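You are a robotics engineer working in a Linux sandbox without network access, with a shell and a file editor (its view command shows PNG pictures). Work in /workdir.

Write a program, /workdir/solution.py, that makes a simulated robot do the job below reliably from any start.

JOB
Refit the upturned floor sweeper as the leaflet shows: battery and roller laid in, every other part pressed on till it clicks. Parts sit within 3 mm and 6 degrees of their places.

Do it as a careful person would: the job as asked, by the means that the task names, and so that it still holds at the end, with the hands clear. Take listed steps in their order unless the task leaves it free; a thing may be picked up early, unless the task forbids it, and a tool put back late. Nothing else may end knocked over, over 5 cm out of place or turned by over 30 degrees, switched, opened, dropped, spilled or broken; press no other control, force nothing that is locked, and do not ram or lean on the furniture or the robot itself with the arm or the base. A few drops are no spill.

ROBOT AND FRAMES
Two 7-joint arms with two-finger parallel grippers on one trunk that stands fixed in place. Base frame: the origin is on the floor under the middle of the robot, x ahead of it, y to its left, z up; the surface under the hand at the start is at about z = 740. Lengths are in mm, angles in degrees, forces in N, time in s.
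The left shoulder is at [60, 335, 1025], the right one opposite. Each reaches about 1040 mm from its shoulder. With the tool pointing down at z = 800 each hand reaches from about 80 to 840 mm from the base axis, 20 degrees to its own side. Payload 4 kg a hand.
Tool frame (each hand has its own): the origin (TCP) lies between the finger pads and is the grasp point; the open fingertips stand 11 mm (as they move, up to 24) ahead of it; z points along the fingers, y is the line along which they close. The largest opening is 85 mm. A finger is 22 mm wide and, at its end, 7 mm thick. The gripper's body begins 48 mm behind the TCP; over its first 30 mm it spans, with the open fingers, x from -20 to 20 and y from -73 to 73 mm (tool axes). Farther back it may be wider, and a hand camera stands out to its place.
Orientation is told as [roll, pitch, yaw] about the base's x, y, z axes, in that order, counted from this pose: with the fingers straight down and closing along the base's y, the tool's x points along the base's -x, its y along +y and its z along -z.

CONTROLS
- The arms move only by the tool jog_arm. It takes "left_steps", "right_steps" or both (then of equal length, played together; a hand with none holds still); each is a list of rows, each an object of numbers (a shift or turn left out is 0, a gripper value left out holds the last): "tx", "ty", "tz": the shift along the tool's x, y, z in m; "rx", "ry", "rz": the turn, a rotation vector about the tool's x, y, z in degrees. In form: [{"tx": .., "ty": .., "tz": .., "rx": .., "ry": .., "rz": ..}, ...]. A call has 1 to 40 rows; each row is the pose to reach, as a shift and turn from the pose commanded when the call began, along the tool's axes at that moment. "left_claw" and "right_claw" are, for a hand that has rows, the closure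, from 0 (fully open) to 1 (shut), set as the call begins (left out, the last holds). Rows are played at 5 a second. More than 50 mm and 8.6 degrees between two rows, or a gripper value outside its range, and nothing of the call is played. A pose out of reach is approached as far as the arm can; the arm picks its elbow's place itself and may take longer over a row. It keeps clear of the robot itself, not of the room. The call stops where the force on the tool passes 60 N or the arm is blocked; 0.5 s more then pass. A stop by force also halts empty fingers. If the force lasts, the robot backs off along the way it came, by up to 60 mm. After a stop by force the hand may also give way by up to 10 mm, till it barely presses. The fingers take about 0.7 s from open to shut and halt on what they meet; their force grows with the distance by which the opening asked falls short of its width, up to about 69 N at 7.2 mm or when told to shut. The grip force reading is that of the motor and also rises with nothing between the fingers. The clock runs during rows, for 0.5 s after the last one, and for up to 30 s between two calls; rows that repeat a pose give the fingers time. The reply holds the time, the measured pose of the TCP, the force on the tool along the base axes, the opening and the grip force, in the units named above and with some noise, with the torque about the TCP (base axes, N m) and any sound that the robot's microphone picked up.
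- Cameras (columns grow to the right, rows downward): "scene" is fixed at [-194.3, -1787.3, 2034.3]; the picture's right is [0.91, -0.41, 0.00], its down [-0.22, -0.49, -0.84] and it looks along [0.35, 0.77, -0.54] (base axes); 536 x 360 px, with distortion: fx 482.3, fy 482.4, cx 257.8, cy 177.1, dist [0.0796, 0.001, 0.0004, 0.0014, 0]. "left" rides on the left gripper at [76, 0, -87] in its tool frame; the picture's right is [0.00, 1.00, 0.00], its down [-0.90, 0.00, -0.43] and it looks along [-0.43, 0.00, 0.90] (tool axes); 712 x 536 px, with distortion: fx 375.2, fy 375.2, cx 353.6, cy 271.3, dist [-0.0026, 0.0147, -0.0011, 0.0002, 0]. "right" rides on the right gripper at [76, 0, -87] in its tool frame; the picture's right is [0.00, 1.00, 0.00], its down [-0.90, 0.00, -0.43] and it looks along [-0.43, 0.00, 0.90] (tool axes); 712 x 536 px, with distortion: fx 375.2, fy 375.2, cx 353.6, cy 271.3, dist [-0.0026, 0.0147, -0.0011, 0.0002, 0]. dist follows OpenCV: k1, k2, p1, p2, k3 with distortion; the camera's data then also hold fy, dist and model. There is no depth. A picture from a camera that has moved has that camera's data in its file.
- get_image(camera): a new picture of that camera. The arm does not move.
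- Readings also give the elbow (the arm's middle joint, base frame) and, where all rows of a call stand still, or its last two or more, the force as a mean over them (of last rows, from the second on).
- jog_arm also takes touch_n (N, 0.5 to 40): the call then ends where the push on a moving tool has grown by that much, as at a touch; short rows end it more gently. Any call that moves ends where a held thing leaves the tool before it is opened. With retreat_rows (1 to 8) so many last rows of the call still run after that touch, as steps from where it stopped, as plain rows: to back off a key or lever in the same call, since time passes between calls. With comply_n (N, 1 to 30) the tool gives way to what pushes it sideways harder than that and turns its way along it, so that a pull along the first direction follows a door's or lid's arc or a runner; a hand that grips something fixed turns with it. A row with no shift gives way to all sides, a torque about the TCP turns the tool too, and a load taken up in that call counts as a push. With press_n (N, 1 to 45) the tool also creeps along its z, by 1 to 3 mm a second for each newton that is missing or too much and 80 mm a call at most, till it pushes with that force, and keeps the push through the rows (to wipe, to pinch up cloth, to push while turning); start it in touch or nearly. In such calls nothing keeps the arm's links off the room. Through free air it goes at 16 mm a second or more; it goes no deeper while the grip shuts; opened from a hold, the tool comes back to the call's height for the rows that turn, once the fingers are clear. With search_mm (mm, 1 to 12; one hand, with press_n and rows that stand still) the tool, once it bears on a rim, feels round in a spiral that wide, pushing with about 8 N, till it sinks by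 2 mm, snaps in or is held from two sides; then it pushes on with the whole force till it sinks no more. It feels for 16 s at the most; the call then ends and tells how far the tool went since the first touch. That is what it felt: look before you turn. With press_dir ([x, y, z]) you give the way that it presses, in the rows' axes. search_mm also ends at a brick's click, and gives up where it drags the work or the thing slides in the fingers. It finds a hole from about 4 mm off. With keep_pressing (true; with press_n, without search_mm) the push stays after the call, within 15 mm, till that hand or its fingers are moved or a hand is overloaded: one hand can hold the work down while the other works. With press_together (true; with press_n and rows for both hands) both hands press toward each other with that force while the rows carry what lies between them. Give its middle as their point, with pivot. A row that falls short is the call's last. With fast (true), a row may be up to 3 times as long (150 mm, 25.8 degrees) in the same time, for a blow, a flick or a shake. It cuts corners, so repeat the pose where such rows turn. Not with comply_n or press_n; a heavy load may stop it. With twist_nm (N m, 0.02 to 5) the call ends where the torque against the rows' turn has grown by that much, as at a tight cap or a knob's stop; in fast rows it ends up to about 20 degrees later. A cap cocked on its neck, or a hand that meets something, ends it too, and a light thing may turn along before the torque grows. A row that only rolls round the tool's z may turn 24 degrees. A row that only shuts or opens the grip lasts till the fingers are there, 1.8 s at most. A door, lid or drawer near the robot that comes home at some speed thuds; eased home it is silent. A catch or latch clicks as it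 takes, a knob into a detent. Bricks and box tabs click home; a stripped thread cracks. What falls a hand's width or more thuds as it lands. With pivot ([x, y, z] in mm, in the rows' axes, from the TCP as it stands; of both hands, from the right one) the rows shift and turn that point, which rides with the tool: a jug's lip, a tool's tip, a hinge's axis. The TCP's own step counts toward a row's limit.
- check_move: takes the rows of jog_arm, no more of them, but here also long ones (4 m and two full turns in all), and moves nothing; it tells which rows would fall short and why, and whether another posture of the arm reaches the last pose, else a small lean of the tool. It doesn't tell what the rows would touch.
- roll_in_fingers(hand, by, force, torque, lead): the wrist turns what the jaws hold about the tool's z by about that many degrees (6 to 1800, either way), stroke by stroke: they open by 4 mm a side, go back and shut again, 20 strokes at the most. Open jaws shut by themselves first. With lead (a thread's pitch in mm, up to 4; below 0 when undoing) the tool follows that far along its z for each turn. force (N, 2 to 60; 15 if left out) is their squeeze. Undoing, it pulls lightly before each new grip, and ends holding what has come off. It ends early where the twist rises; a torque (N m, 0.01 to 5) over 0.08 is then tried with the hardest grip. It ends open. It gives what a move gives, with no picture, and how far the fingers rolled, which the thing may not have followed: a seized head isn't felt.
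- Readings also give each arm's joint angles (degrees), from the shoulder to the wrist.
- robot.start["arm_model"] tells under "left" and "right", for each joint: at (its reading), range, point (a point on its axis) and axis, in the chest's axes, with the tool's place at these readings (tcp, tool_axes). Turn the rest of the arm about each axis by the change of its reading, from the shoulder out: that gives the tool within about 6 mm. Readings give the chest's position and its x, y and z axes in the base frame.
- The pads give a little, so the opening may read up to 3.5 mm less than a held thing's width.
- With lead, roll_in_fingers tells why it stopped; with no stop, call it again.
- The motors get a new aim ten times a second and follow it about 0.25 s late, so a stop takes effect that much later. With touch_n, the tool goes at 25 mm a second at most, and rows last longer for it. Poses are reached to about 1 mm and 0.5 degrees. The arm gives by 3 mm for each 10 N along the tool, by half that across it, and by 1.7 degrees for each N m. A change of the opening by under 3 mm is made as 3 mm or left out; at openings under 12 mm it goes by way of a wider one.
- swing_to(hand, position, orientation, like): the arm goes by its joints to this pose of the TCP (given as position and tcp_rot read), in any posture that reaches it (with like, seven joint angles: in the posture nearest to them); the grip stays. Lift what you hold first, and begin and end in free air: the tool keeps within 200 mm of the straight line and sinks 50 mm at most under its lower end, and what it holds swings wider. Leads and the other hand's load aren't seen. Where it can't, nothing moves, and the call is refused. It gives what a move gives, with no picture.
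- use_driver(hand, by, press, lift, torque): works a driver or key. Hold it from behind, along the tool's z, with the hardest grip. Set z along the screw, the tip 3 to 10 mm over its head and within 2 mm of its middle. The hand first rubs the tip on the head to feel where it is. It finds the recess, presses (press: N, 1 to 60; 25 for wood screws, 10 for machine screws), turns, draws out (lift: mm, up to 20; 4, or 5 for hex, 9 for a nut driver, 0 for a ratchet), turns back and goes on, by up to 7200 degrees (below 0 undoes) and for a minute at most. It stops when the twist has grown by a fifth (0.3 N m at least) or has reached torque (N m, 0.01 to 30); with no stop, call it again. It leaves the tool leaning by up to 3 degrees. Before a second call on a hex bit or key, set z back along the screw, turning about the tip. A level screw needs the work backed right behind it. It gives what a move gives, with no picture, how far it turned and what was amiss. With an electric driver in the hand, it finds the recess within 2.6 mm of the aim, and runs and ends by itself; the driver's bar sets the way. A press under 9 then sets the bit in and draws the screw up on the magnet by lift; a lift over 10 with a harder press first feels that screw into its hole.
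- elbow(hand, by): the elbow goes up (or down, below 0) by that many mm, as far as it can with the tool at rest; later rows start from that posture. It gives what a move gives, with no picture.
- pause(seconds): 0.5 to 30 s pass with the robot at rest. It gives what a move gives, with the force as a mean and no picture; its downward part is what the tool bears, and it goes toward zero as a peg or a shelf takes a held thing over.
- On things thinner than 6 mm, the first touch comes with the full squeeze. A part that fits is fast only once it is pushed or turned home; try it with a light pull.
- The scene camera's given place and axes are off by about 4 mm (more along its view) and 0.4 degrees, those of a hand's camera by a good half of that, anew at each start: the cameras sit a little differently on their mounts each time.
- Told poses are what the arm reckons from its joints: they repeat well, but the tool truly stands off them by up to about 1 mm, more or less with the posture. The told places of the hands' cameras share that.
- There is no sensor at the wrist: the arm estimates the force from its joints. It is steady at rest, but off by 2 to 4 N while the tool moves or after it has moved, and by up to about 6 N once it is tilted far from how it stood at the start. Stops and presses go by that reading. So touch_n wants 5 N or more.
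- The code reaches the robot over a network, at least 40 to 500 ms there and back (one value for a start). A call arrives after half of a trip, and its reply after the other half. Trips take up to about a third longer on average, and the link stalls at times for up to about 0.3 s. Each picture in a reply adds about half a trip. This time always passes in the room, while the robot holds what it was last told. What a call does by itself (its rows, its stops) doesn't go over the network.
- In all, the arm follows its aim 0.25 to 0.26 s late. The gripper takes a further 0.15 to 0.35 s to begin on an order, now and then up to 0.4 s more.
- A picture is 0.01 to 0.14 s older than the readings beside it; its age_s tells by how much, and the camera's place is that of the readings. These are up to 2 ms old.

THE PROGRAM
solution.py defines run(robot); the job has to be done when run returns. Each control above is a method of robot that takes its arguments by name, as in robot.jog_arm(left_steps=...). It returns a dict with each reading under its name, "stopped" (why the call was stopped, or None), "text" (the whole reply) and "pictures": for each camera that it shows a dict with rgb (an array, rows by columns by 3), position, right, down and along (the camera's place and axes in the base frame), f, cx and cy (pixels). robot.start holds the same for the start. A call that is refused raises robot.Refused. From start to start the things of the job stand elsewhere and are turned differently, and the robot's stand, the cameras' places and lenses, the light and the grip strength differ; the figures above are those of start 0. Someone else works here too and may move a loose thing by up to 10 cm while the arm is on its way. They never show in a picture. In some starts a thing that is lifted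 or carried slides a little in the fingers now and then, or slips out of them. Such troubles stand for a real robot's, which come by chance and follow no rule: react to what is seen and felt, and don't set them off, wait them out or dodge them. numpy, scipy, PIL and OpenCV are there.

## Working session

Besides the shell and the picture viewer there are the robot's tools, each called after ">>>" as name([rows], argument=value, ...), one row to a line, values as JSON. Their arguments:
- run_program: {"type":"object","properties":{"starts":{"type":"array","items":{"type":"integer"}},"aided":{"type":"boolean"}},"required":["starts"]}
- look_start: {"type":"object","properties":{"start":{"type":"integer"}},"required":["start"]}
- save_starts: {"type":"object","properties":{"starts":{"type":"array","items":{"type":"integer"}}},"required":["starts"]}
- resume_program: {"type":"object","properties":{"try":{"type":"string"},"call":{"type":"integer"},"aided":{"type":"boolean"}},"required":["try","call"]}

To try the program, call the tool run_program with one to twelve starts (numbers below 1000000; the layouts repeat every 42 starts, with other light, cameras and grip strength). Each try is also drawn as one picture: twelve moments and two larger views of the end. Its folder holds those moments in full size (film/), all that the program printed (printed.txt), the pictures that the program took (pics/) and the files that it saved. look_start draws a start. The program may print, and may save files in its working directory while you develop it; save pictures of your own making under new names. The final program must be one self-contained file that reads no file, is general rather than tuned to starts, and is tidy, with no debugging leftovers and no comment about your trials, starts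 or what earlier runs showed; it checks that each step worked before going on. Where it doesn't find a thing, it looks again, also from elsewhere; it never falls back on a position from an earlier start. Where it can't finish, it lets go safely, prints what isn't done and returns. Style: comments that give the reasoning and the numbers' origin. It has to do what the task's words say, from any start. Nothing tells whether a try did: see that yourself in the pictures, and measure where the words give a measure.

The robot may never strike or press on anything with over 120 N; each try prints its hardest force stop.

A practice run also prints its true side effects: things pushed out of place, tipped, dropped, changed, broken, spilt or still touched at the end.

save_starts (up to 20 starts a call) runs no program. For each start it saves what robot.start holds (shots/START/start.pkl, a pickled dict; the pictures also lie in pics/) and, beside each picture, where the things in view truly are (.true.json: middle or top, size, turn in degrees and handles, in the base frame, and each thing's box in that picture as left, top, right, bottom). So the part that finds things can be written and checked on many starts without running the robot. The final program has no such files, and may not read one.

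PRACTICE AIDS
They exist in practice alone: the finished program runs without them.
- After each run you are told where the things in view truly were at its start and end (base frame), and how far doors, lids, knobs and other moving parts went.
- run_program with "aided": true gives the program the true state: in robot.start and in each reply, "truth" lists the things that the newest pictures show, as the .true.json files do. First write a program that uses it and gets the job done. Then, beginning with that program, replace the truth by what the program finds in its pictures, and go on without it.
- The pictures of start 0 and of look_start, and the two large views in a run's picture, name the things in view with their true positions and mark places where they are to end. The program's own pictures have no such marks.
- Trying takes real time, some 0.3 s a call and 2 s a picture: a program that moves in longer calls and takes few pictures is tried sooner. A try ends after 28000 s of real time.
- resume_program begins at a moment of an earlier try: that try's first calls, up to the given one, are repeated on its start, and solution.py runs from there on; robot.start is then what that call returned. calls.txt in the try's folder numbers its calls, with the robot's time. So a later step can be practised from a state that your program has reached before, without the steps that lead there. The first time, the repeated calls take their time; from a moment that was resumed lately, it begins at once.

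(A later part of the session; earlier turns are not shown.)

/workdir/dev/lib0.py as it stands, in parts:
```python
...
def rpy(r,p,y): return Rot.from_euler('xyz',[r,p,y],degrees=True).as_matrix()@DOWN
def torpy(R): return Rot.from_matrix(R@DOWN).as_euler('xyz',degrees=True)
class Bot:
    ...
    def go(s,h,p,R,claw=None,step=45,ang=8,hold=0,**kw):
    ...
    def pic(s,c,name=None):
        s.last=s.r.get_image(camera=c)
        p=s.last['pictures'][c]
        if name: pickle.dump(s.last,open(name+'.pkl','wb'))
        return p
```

View /workdir/tmp/a.png

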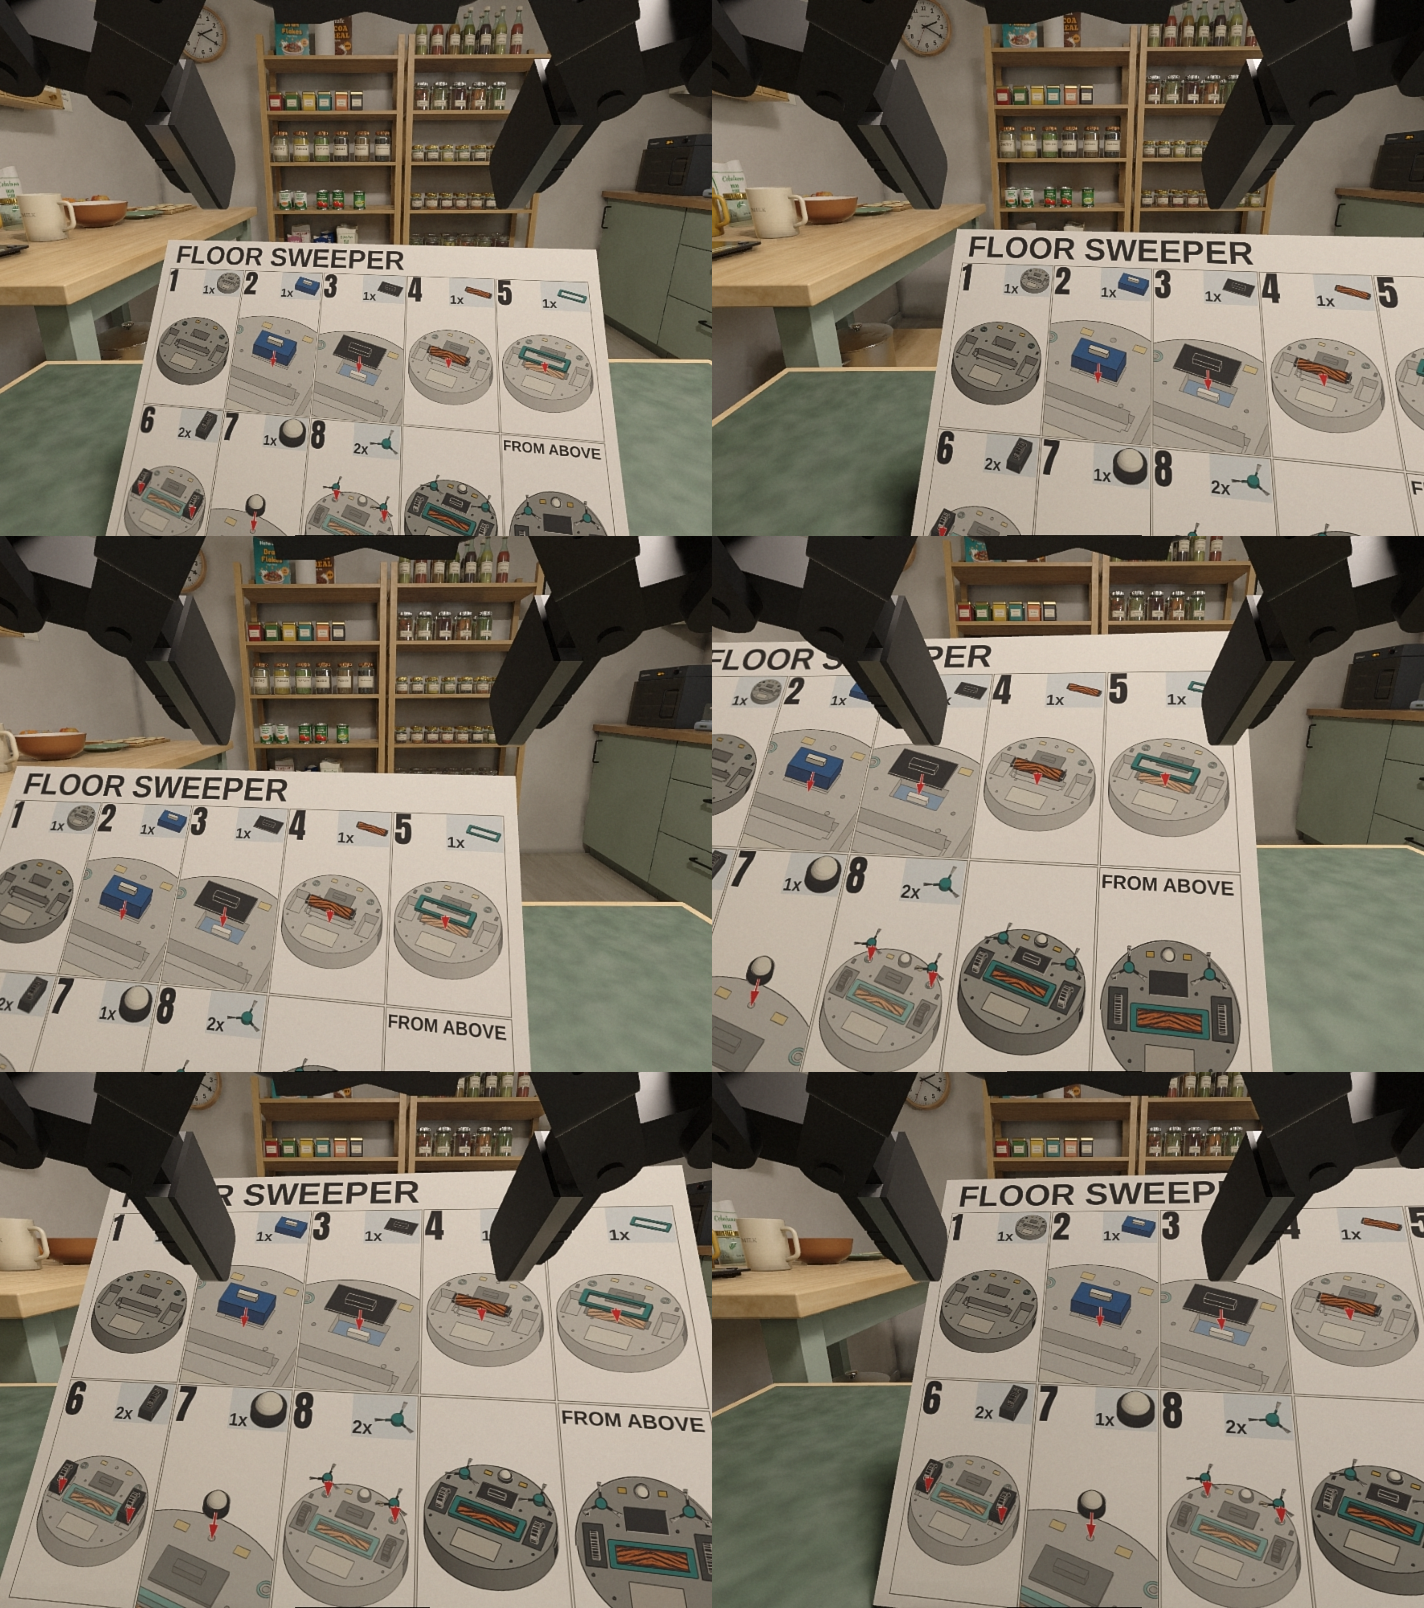

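```bash
cd /workdir; cat >> dev/lib0.py <<'E'
CAM=np.array([76.,0,-87]); ALONG=np.array([-0.43,0,0.903])
def view(target,dist,R,off=0):
    """tool position so that the camera axis passes through target"""
    return np.array(target,float)-R@(CAM+dist*ALONG)
E
cat > dev/x1.py <<'E'
def run(robot):
    b=Bot(robot)
    b.go('right',[450,-400,1050],rpy(0,0,0))
    def lf(u,v): # u: along width, v height
        c=np.array([831,50,740.]); a=np.radians(-7)
        n=np.array([np.cos(a),np.sin(a),0]); l=np.array([-np.sin(a),np.cos(a),0])
        return c+l*u+n*(-96*(1-v/265))+[0,0,v]
    i=0
    for u,v,d,pt in [(120,200,150,-42),(40,200,150,-42),(-40,200,150,-42),(-120,200,150,-42),(-130,90,160,-25),(-50,90,160,-25),(40,90,160,-25),(130,90,160,-25)]:
        R=rpy(0,pt,-7); b.go('left',view(lf(u,v),d,R),R,hold=1); b.pic('left',f'a{i}'); i+=1
    i=0
    b.go('left',[560,50,1000],rpy(0,0,0))
    for tg,d,o in [([517,21,810],300,(0,22,0)),([470,21,810],170,(0,22,0)),([540,70,810],170,(0,22,0)),([540,-30,810],170,(0,22,0)),([530,21,810],200,(0,0,80)),([530,21,810],200,(0,0,-80)),([490,21,810],200,(0,-10,0))]:
        R=rpy(*o); b.go('left',view(tg,d,R),R,hold=1); b.pic('left',f'b{i}'); i+=1
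E
cat dev/lib0.py dev/x1.py > solution.py
```

```text
(no output)
```

>>> run_program(starts=[1], aided=true)

```text
start 1: the program ran to its end; ended at 41 s after 32 calls; force stops 0; side effects: none; picture: runs/005_start1/film.png
truly, at the start (base frame, mm): floor sweeper middle [517.0, 21.0, 775.0], turned 100.0 degrees; battery pack middle [625.0, 283.0, 776.0], turned -91.0 degrees; brush roller middle [479.0, 383.0, 775.0], turned -1.0 degrees; battery cover middle [632.0, -230.0, 761.0], turned -90.0 degrees; roller guard middle [564.0, -385.0, 756.0], turned -27.0 degrees; drive unit middle [417.0, 287.0, 788.0], turned -1.0 degrees; side brush middle [532.0, 285.0, 759.0], turned -91.0 degrees; drive unit middle [450.0, -211.0, 779.0], turned -30.0 degrees; side brush middle [541.0, -230.0, 759.0], turned -90.0 degrees; ball castor middle [731.0, 389.0, 757.0], turned 102.0 degrees; roller board middle [522.0, 320.0, 749.0], turned -91.0 degrees; guard board middle [530.0, -270.0, 749.0], turned -90.0 degrees; sweeper leaflet middle [831.0, 50.0, 873.0], turned -97.0 degrees
truly, at the end (base frame, mm): floor sweeper middle [499.0, -4.0, 775.0], turned 100.0 degrees; battery pack middle [625.0, 283.0, 776.0], turned -91.0 degrees; brush roller middle [479.0, 383.0, 775.0], turned -1.0 degrees; battery cover middle [632.0, -230.0, 761.0], turned -90.0 degrees; roller guard middle [564.0, -385.0, 756.0], turned -27.0 degrees; drive unit middle [417.0, 287.0, 788.0], turned -1.0 degrees; side brush middle [532.0, 285.0, 759.0], turned -91.0 degrees; drive unit middle [450.0, -211.0, 779.0], turned -30.0 degrees; side brush middle [541.0, -230.0, 759.0], turned -90.0 degrees; ball castor middle [731.0, 389.0, 757.0], turned 102.0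 degrees; guard board middle [530.0, -270.0, 749.0], turned -90.0 degrees; roller board middle [522.0, 320.0, 749.0], turned -91.0 degrees; sweeper leaflet middle [831.0, 50.0, 873.0], turned -97.0 degrees
go left [463.89845304  21.         900.44152391] stopped None err 6.3673132370031125
```

```bash
cd /workdir; python3 - <<'E'
import pickle,numpy as np,cv2,glob
f=sorted(glob.glob('/workdir/runs/005_start1/[ab]?.pkl'))
for x in f:
    d=pickle.load(open(x,'rb')); print(x[-6:],d['time'],d['left_position'],d['left_tcp_rot'],d['left_contact_force'],[t['centre'] for t in d['truth'] if 'floor' in t['name']])
im=[pickle.load(open(x,'rb'))['pictures']['left']['rgb'][::-1,::-1,::-1] for x in f]
cv2.imwrite('/workdir/tmp/a.png',np.vstack([np.hstack([j[150:] for j in im[i:i+2]]) for i in (0,2,4,6)]))
im=im[8:]+[im[0]*0]
cv2.imwrite('/workdir/tmp/b.png',np.vstack([np.hstack([j for j in im[i:i+2]]) for i in (0,2,4,6)]))
E
```

```text
Traceback (most recent call last):
  File "<stdin>", line 4, in <module>
KeyError: 'time'
```

View /workdir/tmp/a.png

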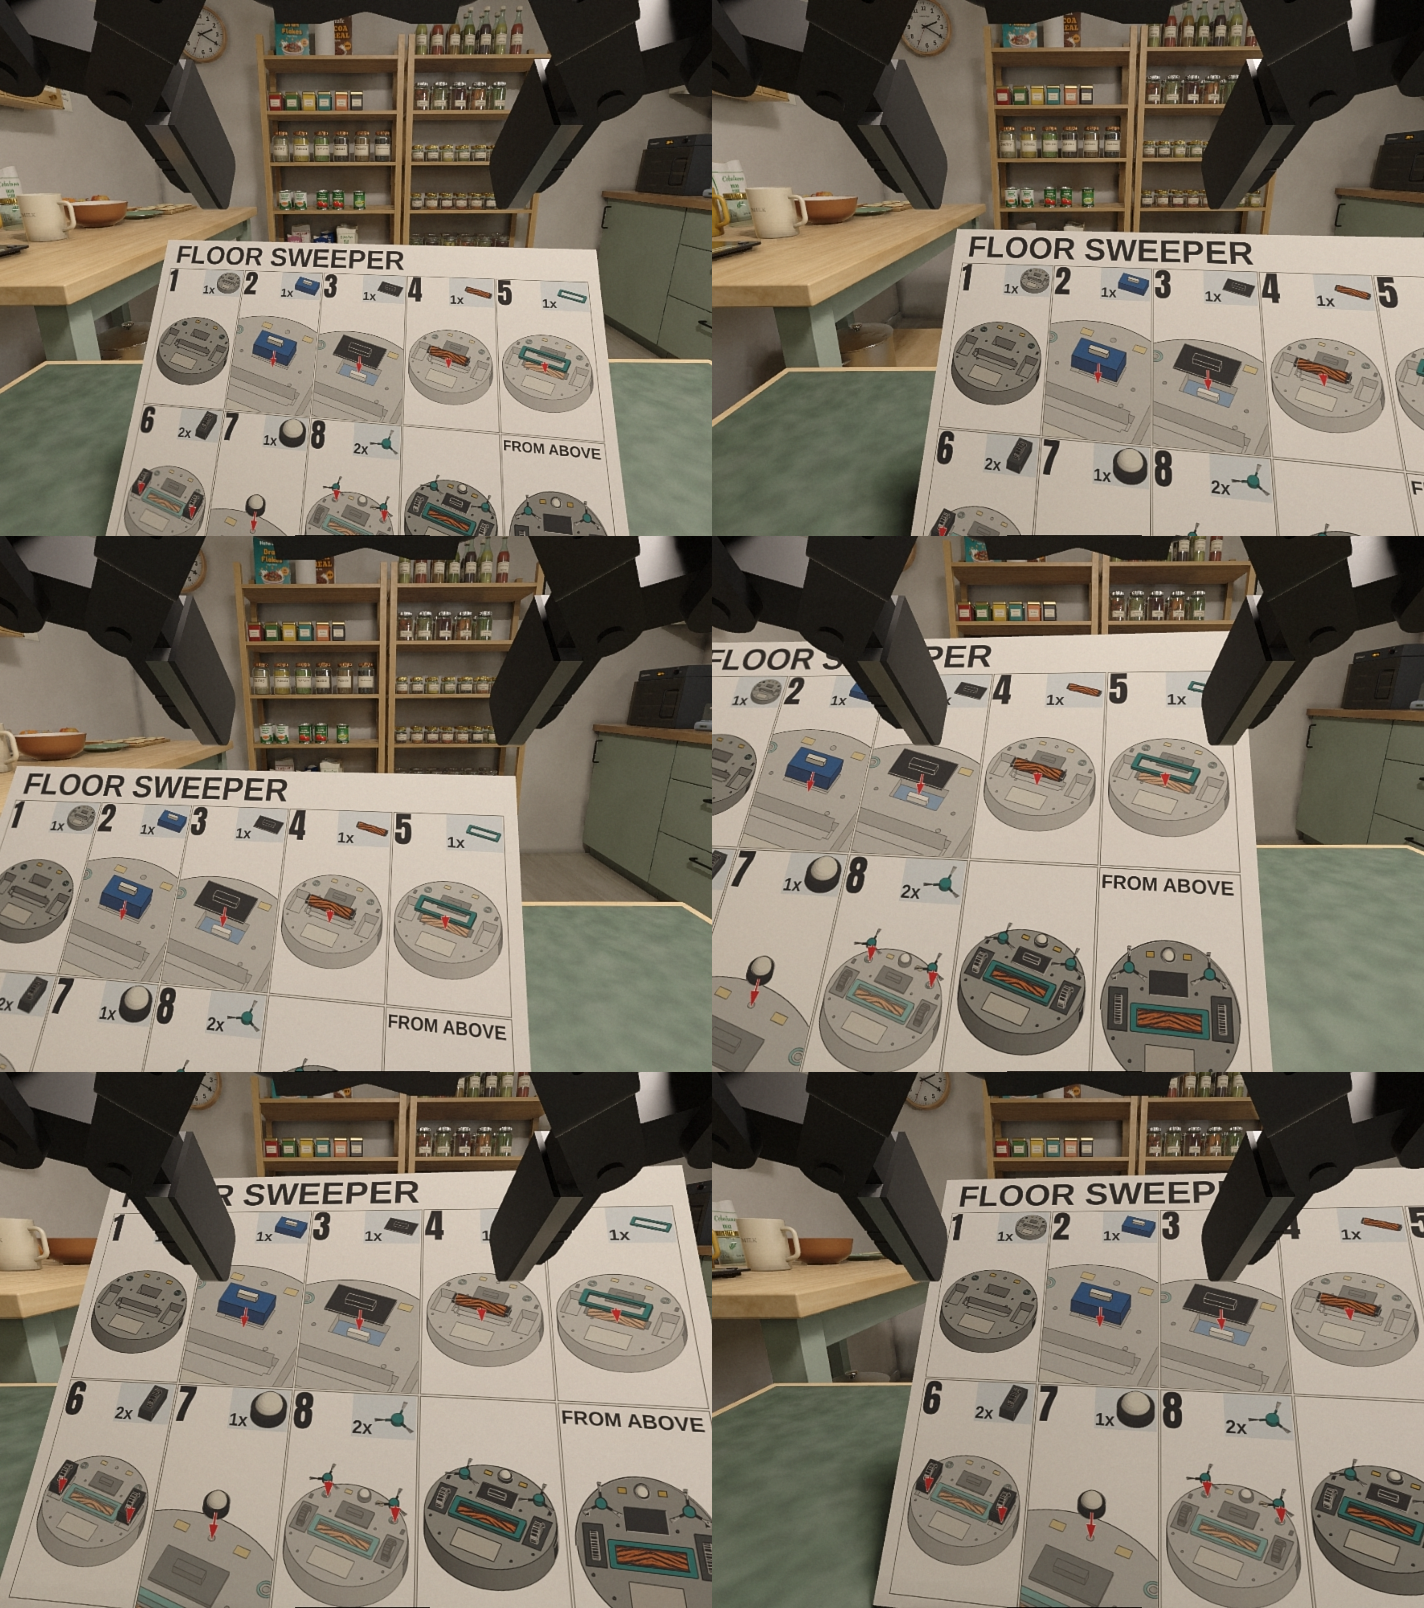

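View /workdir/tmp/b.png

```text
The path /workdir/tmp/b.png does not exist. Please provide a valid path.
```

```bash
cd /workdir; python3 - <<'E'
import pickle,numpy as np,cv2,glob
f=sorted(glob.glob('/workdir/runs/005_start1/[ab]?.pkl'))
for x in f:
    d=pickle.load(open(x,'rb')); print(x[-6:],d['pictures']['left']['position'],d['pictures']['left']['age_s'],[t['centre'] for t in d['truth'] if 'floor' in t['name']])
print(d.keys())
im=[pickle.load(open(x,'rb'))['pictures']['left']['rgb'][::-1,::-1,::-1] for x in f]
cv2.imwrite('/workdir/tmp/a.png',np.vstack([np.hstack([j[170:500] for j in im[i:i+2]]) for i in (0,2,4,6)]))
im=im[8:]+[im[0]*0]
cv2.imwrite('/workdir/tmp/b.png',np.vstack([np.hstack([j[100:] for j in im[i:i+2]]) for i in (0,2,4,6)]))
E
```

```text
a0.pkl [683.9 188.5 996.2] 0.075 [[517.0, 21.0, 775.0]]
a1.pkl [674.1 109.  996.7] 0.09 [[517.0, 21.0, 775.0]]
a2.pkl [664.2  30.1 997.2] 0.072 [[517.0, 21.0, 775.0]]
a3.pkl [654.2 -49.3 996.4] 0.097 [[517.0, 21.0, 775.0]]
a4.pkl [628.5 -55.8 930.7] 0.075 [[517.0, 21.0, 775.0]]
a5.pkl [638.5  23.3 930.5] 0.08 [[517.0, 21.0, 775.0]]
a6.pkl [649.4 112.4 930.6] 0.075 [[517.0, 21.0, 775.0]]
a7.pkl [660.5 202.3 930.3] 0.086 [[517.0, 21.0, 775.0]]
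b0.pkl [ 498.5   20.6 1108.7] 0.098 [[517.0, 21.0, 775.0]]
b1.pkl [458.3  20.5 978.2] 0.091 [[499.0, -4.0, 775.0]]
b2.pkl [528.5  69.8 978.2] 0.082 [[499.0, -4.0, 775.0]]
b3.pkl [528.2 -30.2 978.6] 0.078 [[499.0, -4.0, 775.0]]
b4.pkl [514.  -62.6 990.1] 0.098 [[499.0, -4.0, 775.0]]
b5.pkl [507.8 103.6 989.5] 0.088 [[499.0, -4.0, 775.0]]
b6.pkl [374.6   6.8 972.2] 0.084 [[499.0, -4.0, 775.0]]
dict_keys(['stopped', 'text', 'taken', 'truth', 'pictures'])
```

View /workdir/tmp/a.png

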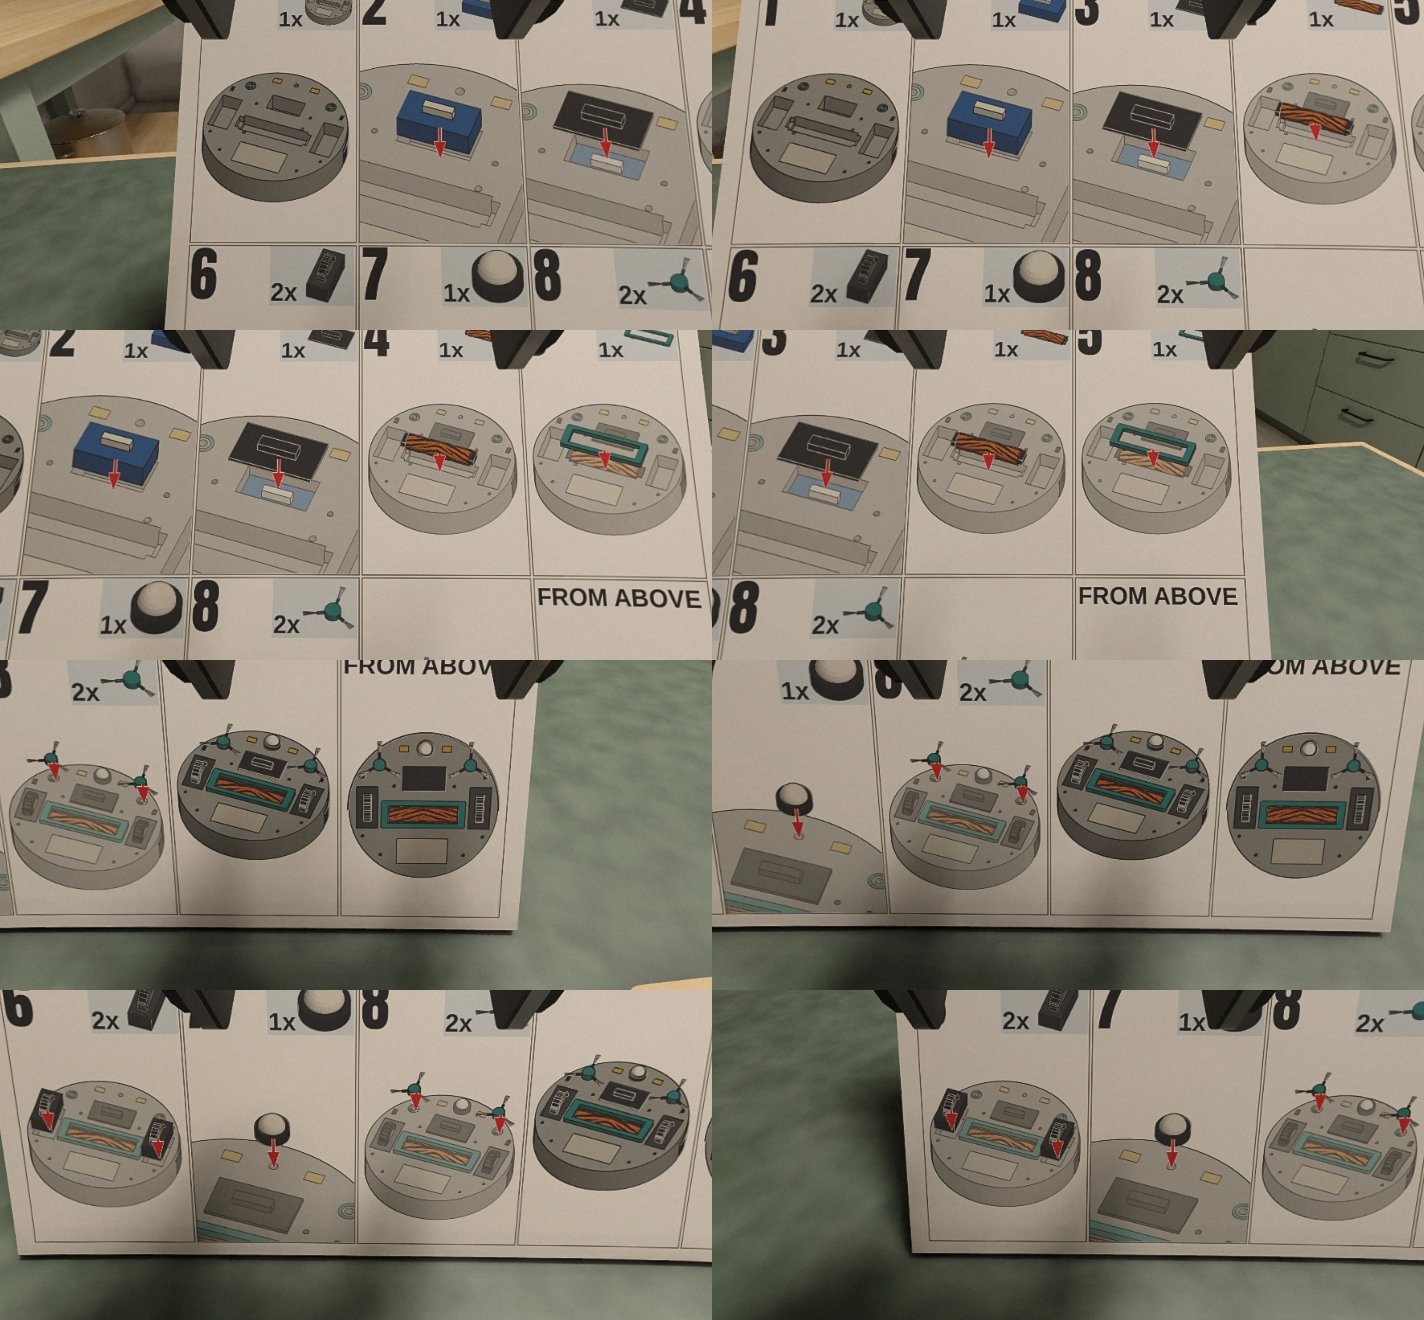

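View /workdir/tmp/b.png

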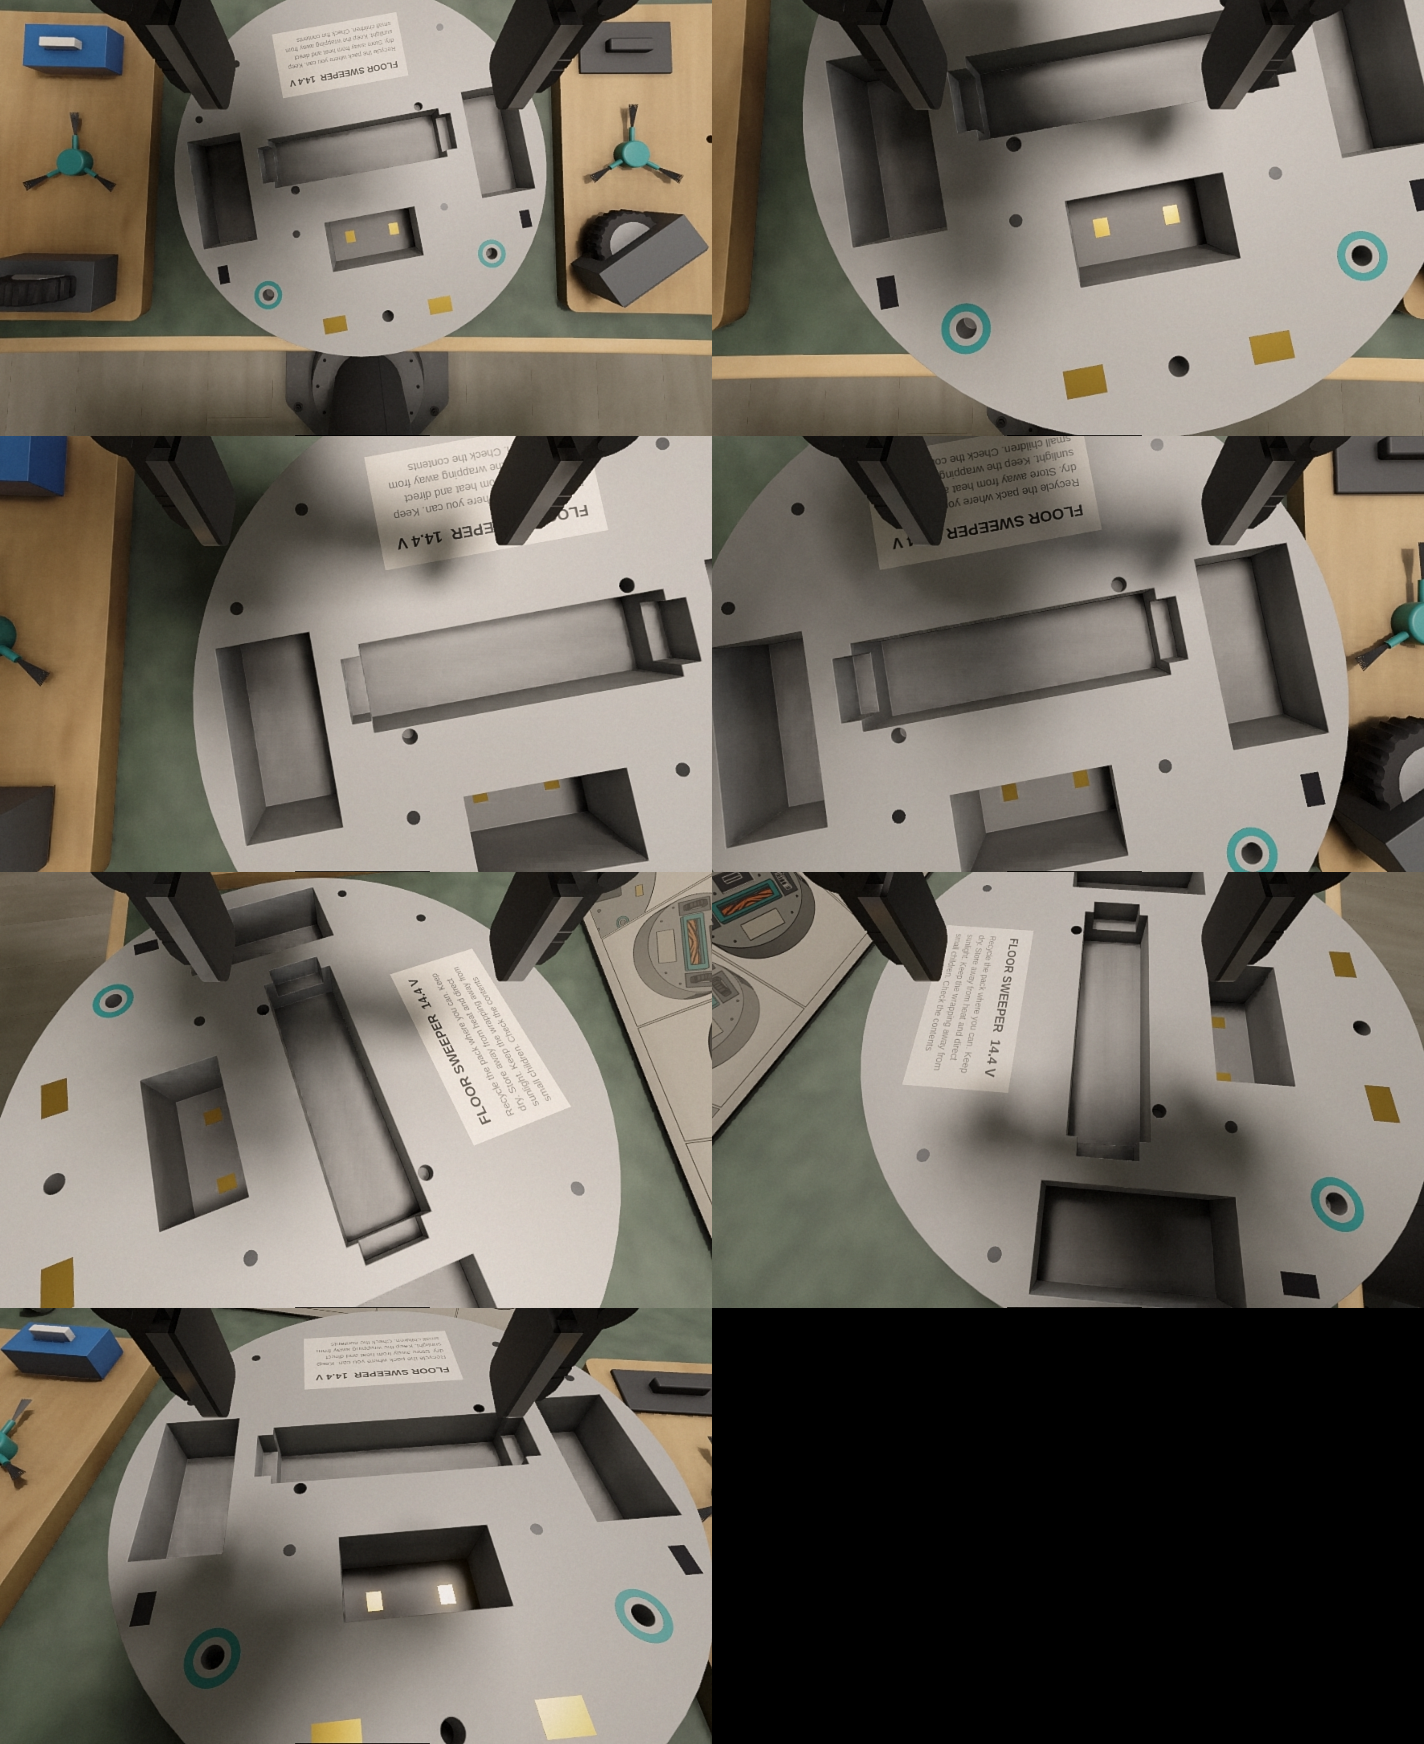

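```bash
cd /workdir; python3 - <<'E'
s=open('dev/lib0.py').read()
s=s.replace("""        s.last=s.r.get_image(camera=c)
        p=s.last['pictures'][c]
        if name: pickle.dump(s.last,open(name+'.pkl','wb'))""","""        r=s.r.get_image(camera=c)
        p=r['pictures'][c]
        if name: pickle.dump({**s.last,**r},open(name+'.pkl','wb'))""")
open('dev/lib0.py','w').write(s)
E
cat > dev/x1.py <<'E'
def run(robot):
    b=Bot(robot)
    T=robot.start['truth']
    def c(n,side):
        return [np.array(t['centre']) for t in T if t['name']==n and (t['centre'][1]>0)==(side=='left')][0]
    i=0
    for h,names in (('left',['battery pack','ball castor','brush roller','side brush','drive unit']),('right',['battery cover','roller guard','drive unit'])):
        for n in names:
            for o,d in [((0,22,0),165),((0,-15,0),180),((0,-10,80),185),((0,-10,-80),185)]:
                R=rpy(*o); tg=c(n,h)
                b.go(h,view(tg,d,R),R,hold=2); b.pic(h,f'c{i:02d}'); i+=1
        b.go(h,[450,400 if h=='left' else -400,1000],rpy(0,0,0))
E
cat dev/lib0.py dev/x1.py > solution.py
cat > dev/mont.py <<'E'
import sys,pickle,numpy as np,cv2
def mont(files,out,cols=4,crop=None,scale=1,gamma=1):
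    im=[]
    for x in files:
        if x.endswith('.pkl'):
            d=pickle.load(open(x,'rb')); p=list(d['pictures'].values())[-1]['rgb'][...,::-1]
        else: p=cv2.imread(x)
        if crop: p=p[crop[1]:crop[3],crop[0]:crop[2]]
        p=np.ascontiguousarray((255*(p/255.)**gamma).astype(np.uint8))
        p=cv2.resize(p,None,fx=scale,fy=scale,interpolation=cv2.INTER_CUBIC if scale>1 else cv2.INTER_AREA)
        cv2.putText(p,x.split('/')[-1][:-4],(3,14),0,.5,(0,255,255),1)
        im.append(p)
    H=max(i.shape[0] for i in im);W=max(i.shape[1] for i in im)
    im=[np.pad(i,((0,H-i.shape[0]),(0,W-i.shape[1]),(0,0))) for i in im]
    while len(im)%cols: im.append(im[0]*0)
    cv2.imwrite(out,np.vstack([np.hstack(im[i:i+cols]) for i in range(0,len(im),cols)]))
if __name__=='__main__':
    a=sys.argv
    mont(a[6:],a[1],int(a[2]),eval(a[3]),float(a[4]),float(a[5]))
E
```

```text
(no output)
```

>>> run_program(starts=[1], aided=true)

```text
start 1: the program ran to its end; ended at 127 s after 66 calls; force stops 0; side effects: none; picture: runs/006_start1/film.png
truly, at the start (base frame, mm): floor sweeper middle [517.0, 21.0, 775.0], turned 100.0 degrees; battery pack middle [625.0, 283.0, 776.0], turned -91.0 degrees; brush roller middle [479.0, 383.0, 775.0], turned -1.0 degrees; battery cover middle [632.0, -230.0, 761.0], turned -90.0 degrees; roller guard middle [564.0, -385.0, 756.0], turned -27.0 degrees; drive unit middle [417.0, 287.0, 788.0], turned -1.0 degrees; side brush middle [532.0, 285.0, 759.0], turned -91.0 degrees; drive unit middle [450.0, -211.0, 779.0], turned -30.0 degrees; side brush middle [541.0, -230.0, 759.0], turned -90.0 degrees; ball castor middle [731.0, 389.0, 757.0], turned 102.0 degrees; roller board middle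 [522.0, 320.0, 749.0], turned -91.0 degrees; guard board middle [530.0, -270.0, 749.0], turned -90.0 degrees; sweeper leaflet middle [831.0, 50.0, 873.0], turned -97.0 degrees
truly, at the end (base frame, mm): floor sweeper middle [517.0, 21.0, 775.0], turned 100.0 degrees; battery pack middle [625.0, 283.0, 776.0], turned -91.0 degrees; brush roller middle [479.0, 383.0, 775.0], turned -1.0 degrees; battery cover middle [632.0, -230.0, 761.0], turned -90.0 degrees; roller guard middle [564.0, -385.0, 756.0], turned -27.0 degrees; drive unit middle [417.0, 287.0, 788.0], turned -1.0 degrees; side brush middle [532.0, 285.0, 759.0], turned -91.0 degrees; drive unit middle [450.0, -211.0, 779.0], turned -30.0 degrees; side brush middle [541.0, -230.0, 759.0], turned -90.0 degrees; ball castor middle [731.0, 389.0, 757.0], turned 102.0 degrees; roller board middle [522.0, 320.0, 749.0], turned -91.0 degrees; guard board middle [530.0, -270.0, 749.0], turned -90.0 degrees; sweeper leaflet middle [831.0, 50.0, 873.0], turned -97.0 degrees
go left [621.97896062 300.13316569 854.22233364] stopped None err 5.274256292928619
go left [758.90601422 389.         812.58899977] stopped None err 87.54848101721784
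go left [710.09651318 389.         829.60369025] stopped None err 74.5788713539164
go left [727.97896062 371.86683431 835.22233364] stopped None err 73.10509575982947
go left [727.97896062 406.13316569 835.22233364] stopped None err 82.71888781210173
go left [506.90601422 383.         830.58899977] stopped None err 136.04266378001867
go left [458.09651318 383.         847.60369025] stopped None err 174.73626422393815
go left [475.97896062 365.86683431 853.22233364] stopped None err 156.9526993111682
go left [475.97896062 400.13316569 853.22233364] stopped None err 164.85337483158023
go left [559.90601422 285.         814.58899977] stopped None err 93.04162718193037
go left [511.09651318 285.         831.60369025] stopped None err 130.82975535079328
go left [528.97896062 267.86683431 837.22233364] stopped None err 122.09494412754658
go left [528.97896062 302.13316569 837.22233364] stopped None err 113.0225453587145
go left [444.90601422 287.         843.58899977] stopped None err 183.65431529391992
go left [396.09651318 287.         860.60369025] stopped None err 222.384596442003
go left [413.97896062 269.86683431 866.22233364] stopped None err 210.23786225792122
go left [413.97896062 304.13316569 866.22233364] stopped None err 205.66391730984373
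go left [450, 400, 1000] stopped None err 183.43552000634992
go right [ 628.97896062 -247.13316569  839.22233364] stopped None err 8.489639855446834
go right [ 628.97896062 -212.86683431  839.22233364] stopped None err 9.559585300545908
go right [ 591.90601422 -385.          811.58899977] stopped None err 75.66664251205556
go right [ 543.09651318 -385.          828.60369025] stopped None err 85.6371727848053
go right [ 560.97896062 -402.13316569  834.22233364] stopped None err 88.91708760220932
go right [ 560.97896062 -367.86683431  834.22233364] stopped None err 74.12407665951261
go right [ 477.90601422 -211.          834.58899977] stopped None err 76.60838065992567
go right [ 429.09651318 -211.          851.60369025] stopped None err 99.21089767676773
go right [ 446.97896062 -228.13316569  857.22233364] stopped None err 90.48568248926694
go right [ 446.97896062 -193.86683431  857.22233364] stopped None err 91.39723687637735
go right [450, -400, 1000] stopped None err 119.92672762983237
```

```bash
cd /workdir; python3 - <<'E'
import pickle,numpy as np,cv2,glob
f=sorted(glob.glob('/workdir/runs/006_start1/c*.pkl'))
for i,x in enumerate(f):
    h='left' if i<20 else 'right'
    d=pickle.load(open(x,'rb')); print(x[-7:],d['time'],d[h+'_position'],d[h+'_tcp_rot'],d[h+'_joint angles'],[(k[-10:],v) for k,v in d.items() if k not in pickle.load(open(f[0],'rb')) or 'allow' in k])
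E
```

```text
c00.pkl 2.6 [652.4, 282.8, 831.3] [0.1, 22.0, 0.2] [-4.0, 76.0, -48.1, 25.2, 40.7, 108.1, 164.6] [("ool's z of", [10.0, -350.0])]
c01.pkl 5.5 [603.7, 282.5, 848.9] [0.2, -15.1, -0.2] [-25.8, 47.6, -53.1, 98.3, 58.7, 47.6, 127.6] [("ool's z of", [50.0, -360.0])]
c02.pkl 9.1 [621.7, 265.3, 854.0] [0.1, -9.9, 80.0] [-5.6, 49.9, -34.4, 75.6, 38.8, 67.2, 63.7] [("ool's z of", [120.0, -300.0])]
c03.pkl 14.2 [620.9, 295.2, 852.7] [-0.1, -10.1, -47.5] [-33.0, 87.4, -108.7, 84.8, 89.8, 98.8, 175.2] [('he arm can', 'row 17 (row 17: joint 7 at its end (1 is at the shoulder); short by 1.0 mm and 8.0 degrees)'), ("ool's z of", [0.0, -350.0])]
c04.pkl 17.9 [682.6, 431.9, 813.9] [-1.7, 20.0, 26.0] [-12.6, 84.7, -87.8, 2.6, 79.9, 113.8, 161.8] [('he arm can', 'row 11 (row 11: joint 4 at its end (1 is at the shoulder); short by 13.0 mm and 6.0 degrees)'), ("ool's z of", [10.0, -330.0])]
c05.pkl 21.1 [638.6, 410.2, 828.7] [-1.7, -17.0, 27.0] [-43.0, 76.4, -88.4, 92.7, 92.7, 82.3, 102.6] [("ool's z of", [70.0, -280.0])]
c06.pkl 24.8 [661.7, 402.7, 836.1] [-2.3, -8.9, 107.2] [-29.2, 75.1, -82.4, 65.5, 80.6, 95.0, 38.0] [("ool's z of", [130.0, -220.0])]
c07.pkl 29.5 [648.6, 429.4, 835.0] [0.7, -12.5, -31.4] [-45.3, 88.0, -105.7, 81.1, 92.2, 93.3, 175.6] [('he arm can', 'row 18 (row 18: joint 7 at its end (1 is at the shoulder); short by 1.0 mm and 6.0 degrees)'), ("ool's z of", [0.0, -350.0])]
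c08.pkl 33.2 [520.5, 247.7, 826.5] [-2.2, 20.9, 48.2] [-35.3, 85.4, -97.8, 86.6, 65.7, 91.8, 77.7] [("ool's z of", [100.0, -350.0])]
c09.pkl 35.7 [487.3, 210.8, 842.4] [-2.4, -16.3, 49.5] [-18.4, 68.3, -87.5, 110.9, 82.7, 91.3, 39.7] [("ool's z of", [130.0, -220.0])]
c10.pkl 39.3 [511.7, 213.1, 848.7] [-1.8, -8.2, 128.9] [-18.8, 66.8, -81.0, 91.0, 65.9, 89.6, -17.3] [("ool's z of", [200.0, -260.0])]
c11.pkl 44.8 [486.2, 235.7, 847.4] [0.9, -12.4, -31.4] [-35.0, 78.4, -101.6, 115.9, 84.8, 88.0, 128.9] [("ool's z of", [40.0, -360.0])]
c12.pkl 48.5 [629.1, 222.8, 814.9] [-2.4, 20.5, 48.0] [-22.3, 84.9, -93.2, 59.0, 66.6, 94.4, 92.8] [("ool's z of", [80.0, -320.0])]
c13.pkl 51.0 [597.2, 186.5, 831.0] [-2.4, -16.2, 49.6] [-12.8, 70.8, -80.6, 89.0, 85.3, 88.4, 56.2] [("ool's z of", [110.0, -230.0])]
c14.pkl 54.7 [621.5, 188.2, 837.7] [-1.7, -8.3, 129.3] [-8.4, 72.3, -76.5, 63.7, 69.7, 94.6, -1.6] [("ool's z of", [180.0, -240.0])]
c15.pkl 60.2 [595.4, 210.7, 835.7] [0.7, -12.5, -31.2] [-27.9, 77.5, -92.8, 94.6, 85.3, 82.0, 143.5] [("ool's z of", [30.0, -360.0])]
c16.pkl 63.8 [551.4, 137.4, 840.8] [-2.4, 20.8, 48.0] [-21.0, 78.6, -89.0, 76.6, 59.0, 84.4, 76.5] [("ool's z of", [100.0, -320.0])]
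c17.pkl 66.3 [518.4, 101.3, 857.1] [-2.3, -16.4, 49.7] [-1.2, 62.4, -75.7, 93.4, 75.6, 86.0, 43.4] [("ool's z of", [130.0, -320.0])]
c18.pkl 70.1 [543.0, 103.9, 863.3] [-1.9, -8.1, 129.3] [-0.7, 62.7, -68.0, 73.4, 56.9, 87.5, -13.2] [("ool's z of", [190.0, -240.0])]
c19.pkl 75.5 [516.7, 126.0, 862.4] [0.8, -12.4, -31.4] [-19.1, 69.6, -91.3, 103.3, 80.3, 79.8, 126.2] [("ool's z of", [50.0, -360.0])]
c20.pkl 81.8 [659.9, -229.7, 816.8] [0.2, 21.8, 0.0] [4.1, 77.7, -30.5, 17.7, 24.6, 108.1, 166.2] [("ool's z of", [350.0, -10.0])]
c21.pkl 84.7 [610.7, -229.9, 834.0] [0.0, -14.9, 0.1] [-12.4, 45.3, -39.9, 96.0, 50.3, 41.7, 128.2] [("ool's z of", [360.0, -60.0])]
c22.pkl 87.9 [622.9, -241.6, 837.1] [-0.8, -11.7, 52.9] [-29.4, 85.3, -102.3, 85.9, 87.7, 91.0, 175.5] [('he arm can', 'row 8 (row 8: joint 7 at its end (1 is at the shoulder); short by 2.0 mm and 5.0 degrees)'), ("ool's z of", [360.0, 0.0])]
c23.pkl 93.4 [638.2, -210.4, 838.7] [1.4, -8.7, -107.5] [-10.6, 77.6, -87.4, 64.2, 81.9, 100.9, 19.5] [("ool's z of", [200.0, -150.0])]
c24.pkl 97.1 [527.4, -346.0, 805.0] [1.8, 20.8, -26.6] [-38.8, 84.8, -92.3, 77.6, 65.4, 100.0, 111.8] [("ool's z of", [360.0, -70.0])]
c25.pkl 99.5 [483.4, -324.0, 821.6] [1.5, -16.2, -27.8] [-40.7, 71.7, -90.6, 122.4, 90.0, 84.7, 70.0] [("ool's z of", [240.0, -100.0])]
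c26.pkl 103.3 [491.1, -347.6, 827.2] [-0.7, -11.8, 53.0] [-53.0, 81.5, -99.7, 112.7, 80.7, 84.0, 172.0] [("ool's z of", [360.0, 0.0])]
c27.pkl 108.7 [507.2, -317.2, 828.3] [1.5, -8.8, -107.5] [-32.5, 65.8, -79.5, 100.3, 70.4, 84.7, 9.4] [("ool's z of", [300.0, -170.0])]
c28.pkl 112.4 [504.9, -139.4, 830.9] [1.7, 20.7, -26.6] [-18.2, 83.7, -95.6, 79.5, 64.0, 95.0, 89.0] [("ool's z of", [350.0, -90.0])]
c29.pkl 114.8 [461.3, -117.3, 846.5] [1.4, -15.9, -27.9] [-7.2, 67.2, -87.1, 110.0, 82.6, 88.7, 50.6] [("ool's z of", [230.0, -120.0])]
c30.pkl 118.5 [469.8, -140.7, 852.5] [-0.6, -11.7, 52.9] [-23.1, 76.9, -99.8, 111.3, 81.7, 85.2, 142.9] [("ool's z of", [360.0, -30.0])]
c31.pkl 123.9 [484.7, -110.7, 853.5] [1.6, -8.9, -107.4] [-4.2, 64.6, -77.6, 88.6, 64.3, 88.4, -6.5] [("ool's z of", [270.0, -190.0])]
```

```bash
cd /workdir; cat > dev/kin0.py <<'E'
def rodr(ax,deg):
    a=np.radians(deg); K=np.array([[0,-ax[2],ax[1]],[ax[2],0,-ax[0]],[-ax[1],ax[0],0]])
    return np.eye(3)+np.sin(a)*K+(1-np.cos(a))*K@K
class Kin:
    def __init__(s,start,h):
        m=start['arm_model'][h]
        C=np.array(start['chest axes']).T; c=np.array(start['chest position'])
        s.at=np.array(m['at']); s.lo,s.hi=np.array(m['range']).T
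        s.pt=np.array(m['point'])@C.T+c; s.ax=np.array(m['axis'])@C.T
        s.ax/=np.linalg.norm(s.ax,axis=1)[:,None]
        s.p=C@m['tcp']+c; s.R=Rot.from_matrix(C@np.array(m['tool_axes']).T).as_matrix()
    def fk(s,q):
        R=np.eye(3); t=np.zeros(3); P=[];A=[]
        for i in range(7):
            P.append(R@s.pt[i]+t); A.append(R@s.ax[i])
            r=rodr(s.ax[i],q[i]-s.at[i])
            t=R@(s.pt[i]-r@s.pt[i])+t; R=R@r
        return R@s.p+t,R@s.R,np.array(P),np.array(A)
E
python3 - <<'E'
exec(open('/workdir/dev/lib0.py').read()+open('/workdir/dev/kin0.py').read())
import glob
st=pickle.load(open('/workdir/shots/1/start.pkl','rb'))
K={h:Kin(st,h) for h in('left','right')}
f=sorted(glob.glob('/workdir/runs/006_start1/c*.pkl'))
np.set_printoptions(precision=1,suppress=True)
for i,x in enumerate(f):
    h='left' if i<20 else 'right'
    d=pickle.load(open(x,'rb')); p,R,P,A=K[h].fk(d[h+'_joint angles'])
    if i%3==0: print(p-d[h+'_position'],torpy(R)-d[h+'_tcp_rot'],P[3],d[h+'_elbow'])
for h in K:
    p,R,P,A=K[h].fk(np.zeros(7)); print(p,R.round(2),P,A.round(2),sep='\n')
E
python3 dev/mont.py tmp/a.png 4 "(150,80,570,420)" 1 0.8 runs/006_start1/c0[0-3].pkl runs/006_start1/c2[0-3].pkl
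```

```text
[-0.2 -0.1 -0.1] [ 0.   0.1 -0. ] [ 465.6  365.7 1131.3] [465.8, 366.0, 1131.0]
[0.1 0.4 0.2] [-0.   0.   0.1] [ 404.8  570.3 1050. ] [404.8, 569.9, 1050.0]
[0.1 0.3 0.6] [-0.1  0.1  0. ] [ 408.2  537.  1139.2] [408.0, 537.0, 1139.1]
[-0.2 -0.2 -0.2] [ 0.  -0.1 -0.1] [ 425.1  463.4 1186.4] [425.2, 464.1, 1187.0]
[-0.1 -0.3 -0.1] [ 0. -0.  0.] [ 442.7  499.9 1068.7] [442.9, 499.9, 1068.9]
[ 0.4 -0.4  0.1] [ 0.  -0.1 -0. ] [ 416.2  532.1 1122.2] [416.0, 531.9, 1122.0]
[-0.3 -0.3 -0.2] [ 0.1 -0.  -0. ] [ 431.1  343.8 1223.2] [430.8, 343.9, 1223.1]
[-0.1 -0.4 -0. ] [-0.1 -0.   0.1] [ 347.8 -400.4 1323.8] [348.0, -400.0, 1324.0]
[-0.3  0.1  0.1] [-0.   0.1  0.1] [ 378.5 -601.7 1069.4] [377.9, -601.9, 1069.1]
[ 0.1 -0.1  0.3] [0.  0.  0.1] [ 375.8 -543.8 1203.1] [376.0, -543.9, 1202.9]
[-0.5 -0.5 -0.5] [-0.   0.1  0. ] [ 430.6 -502.2 1126.4] [431.1, -502.1, 1125.8]
[  60.1  328.4 2069.6]
[[-1. -0. -0.]
 [ 0. -1. -0.]
 [-0. -0.  1.]]
[[  60.   329.9  896.5]
 [  60.   335.3 1024.9]
 [  60.   341.7 1235.3]
 [  60.   335.2 1445.7]
 [  60.   328.9 1654.2]
 [  60.   328.7 1760.1]
 [  60.   328.5 1927.5]]
[[ 0.  0. -1.]
 [ 0.  1.  0.]
 [-0. -0.  1.]
 [ 0.  1.  0.]
 [-0. -0.  1.]
 [ 0.  1.  0.]
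 [-0. -0.  1.]]
[  60.1 -328.7 2069.5]
[[-1. -0. -0.]
 [ 0. -1. -0.]
 [-0. -0.  1.]]
[[  60.  -330.1  896.5]
 [  60.  -335.4 1024.9]
 [  60.  -341.9 1235.3]
 [  60.  -335.4 1445.7]
 [  60.  -329.1 1654.1]
 [  60.  -328.9 1760. ]
 [  60.  -328.7 1927.4]]
[[ 0.  0.  1.]
 [-0.  1.  0.]
 [ 0.  0. -1.]
 [-0.  1.  0.]
 [ 0.  0. -1.]
 [ 0.  1.  0.]
 [ 0.  0. -1.]]
```

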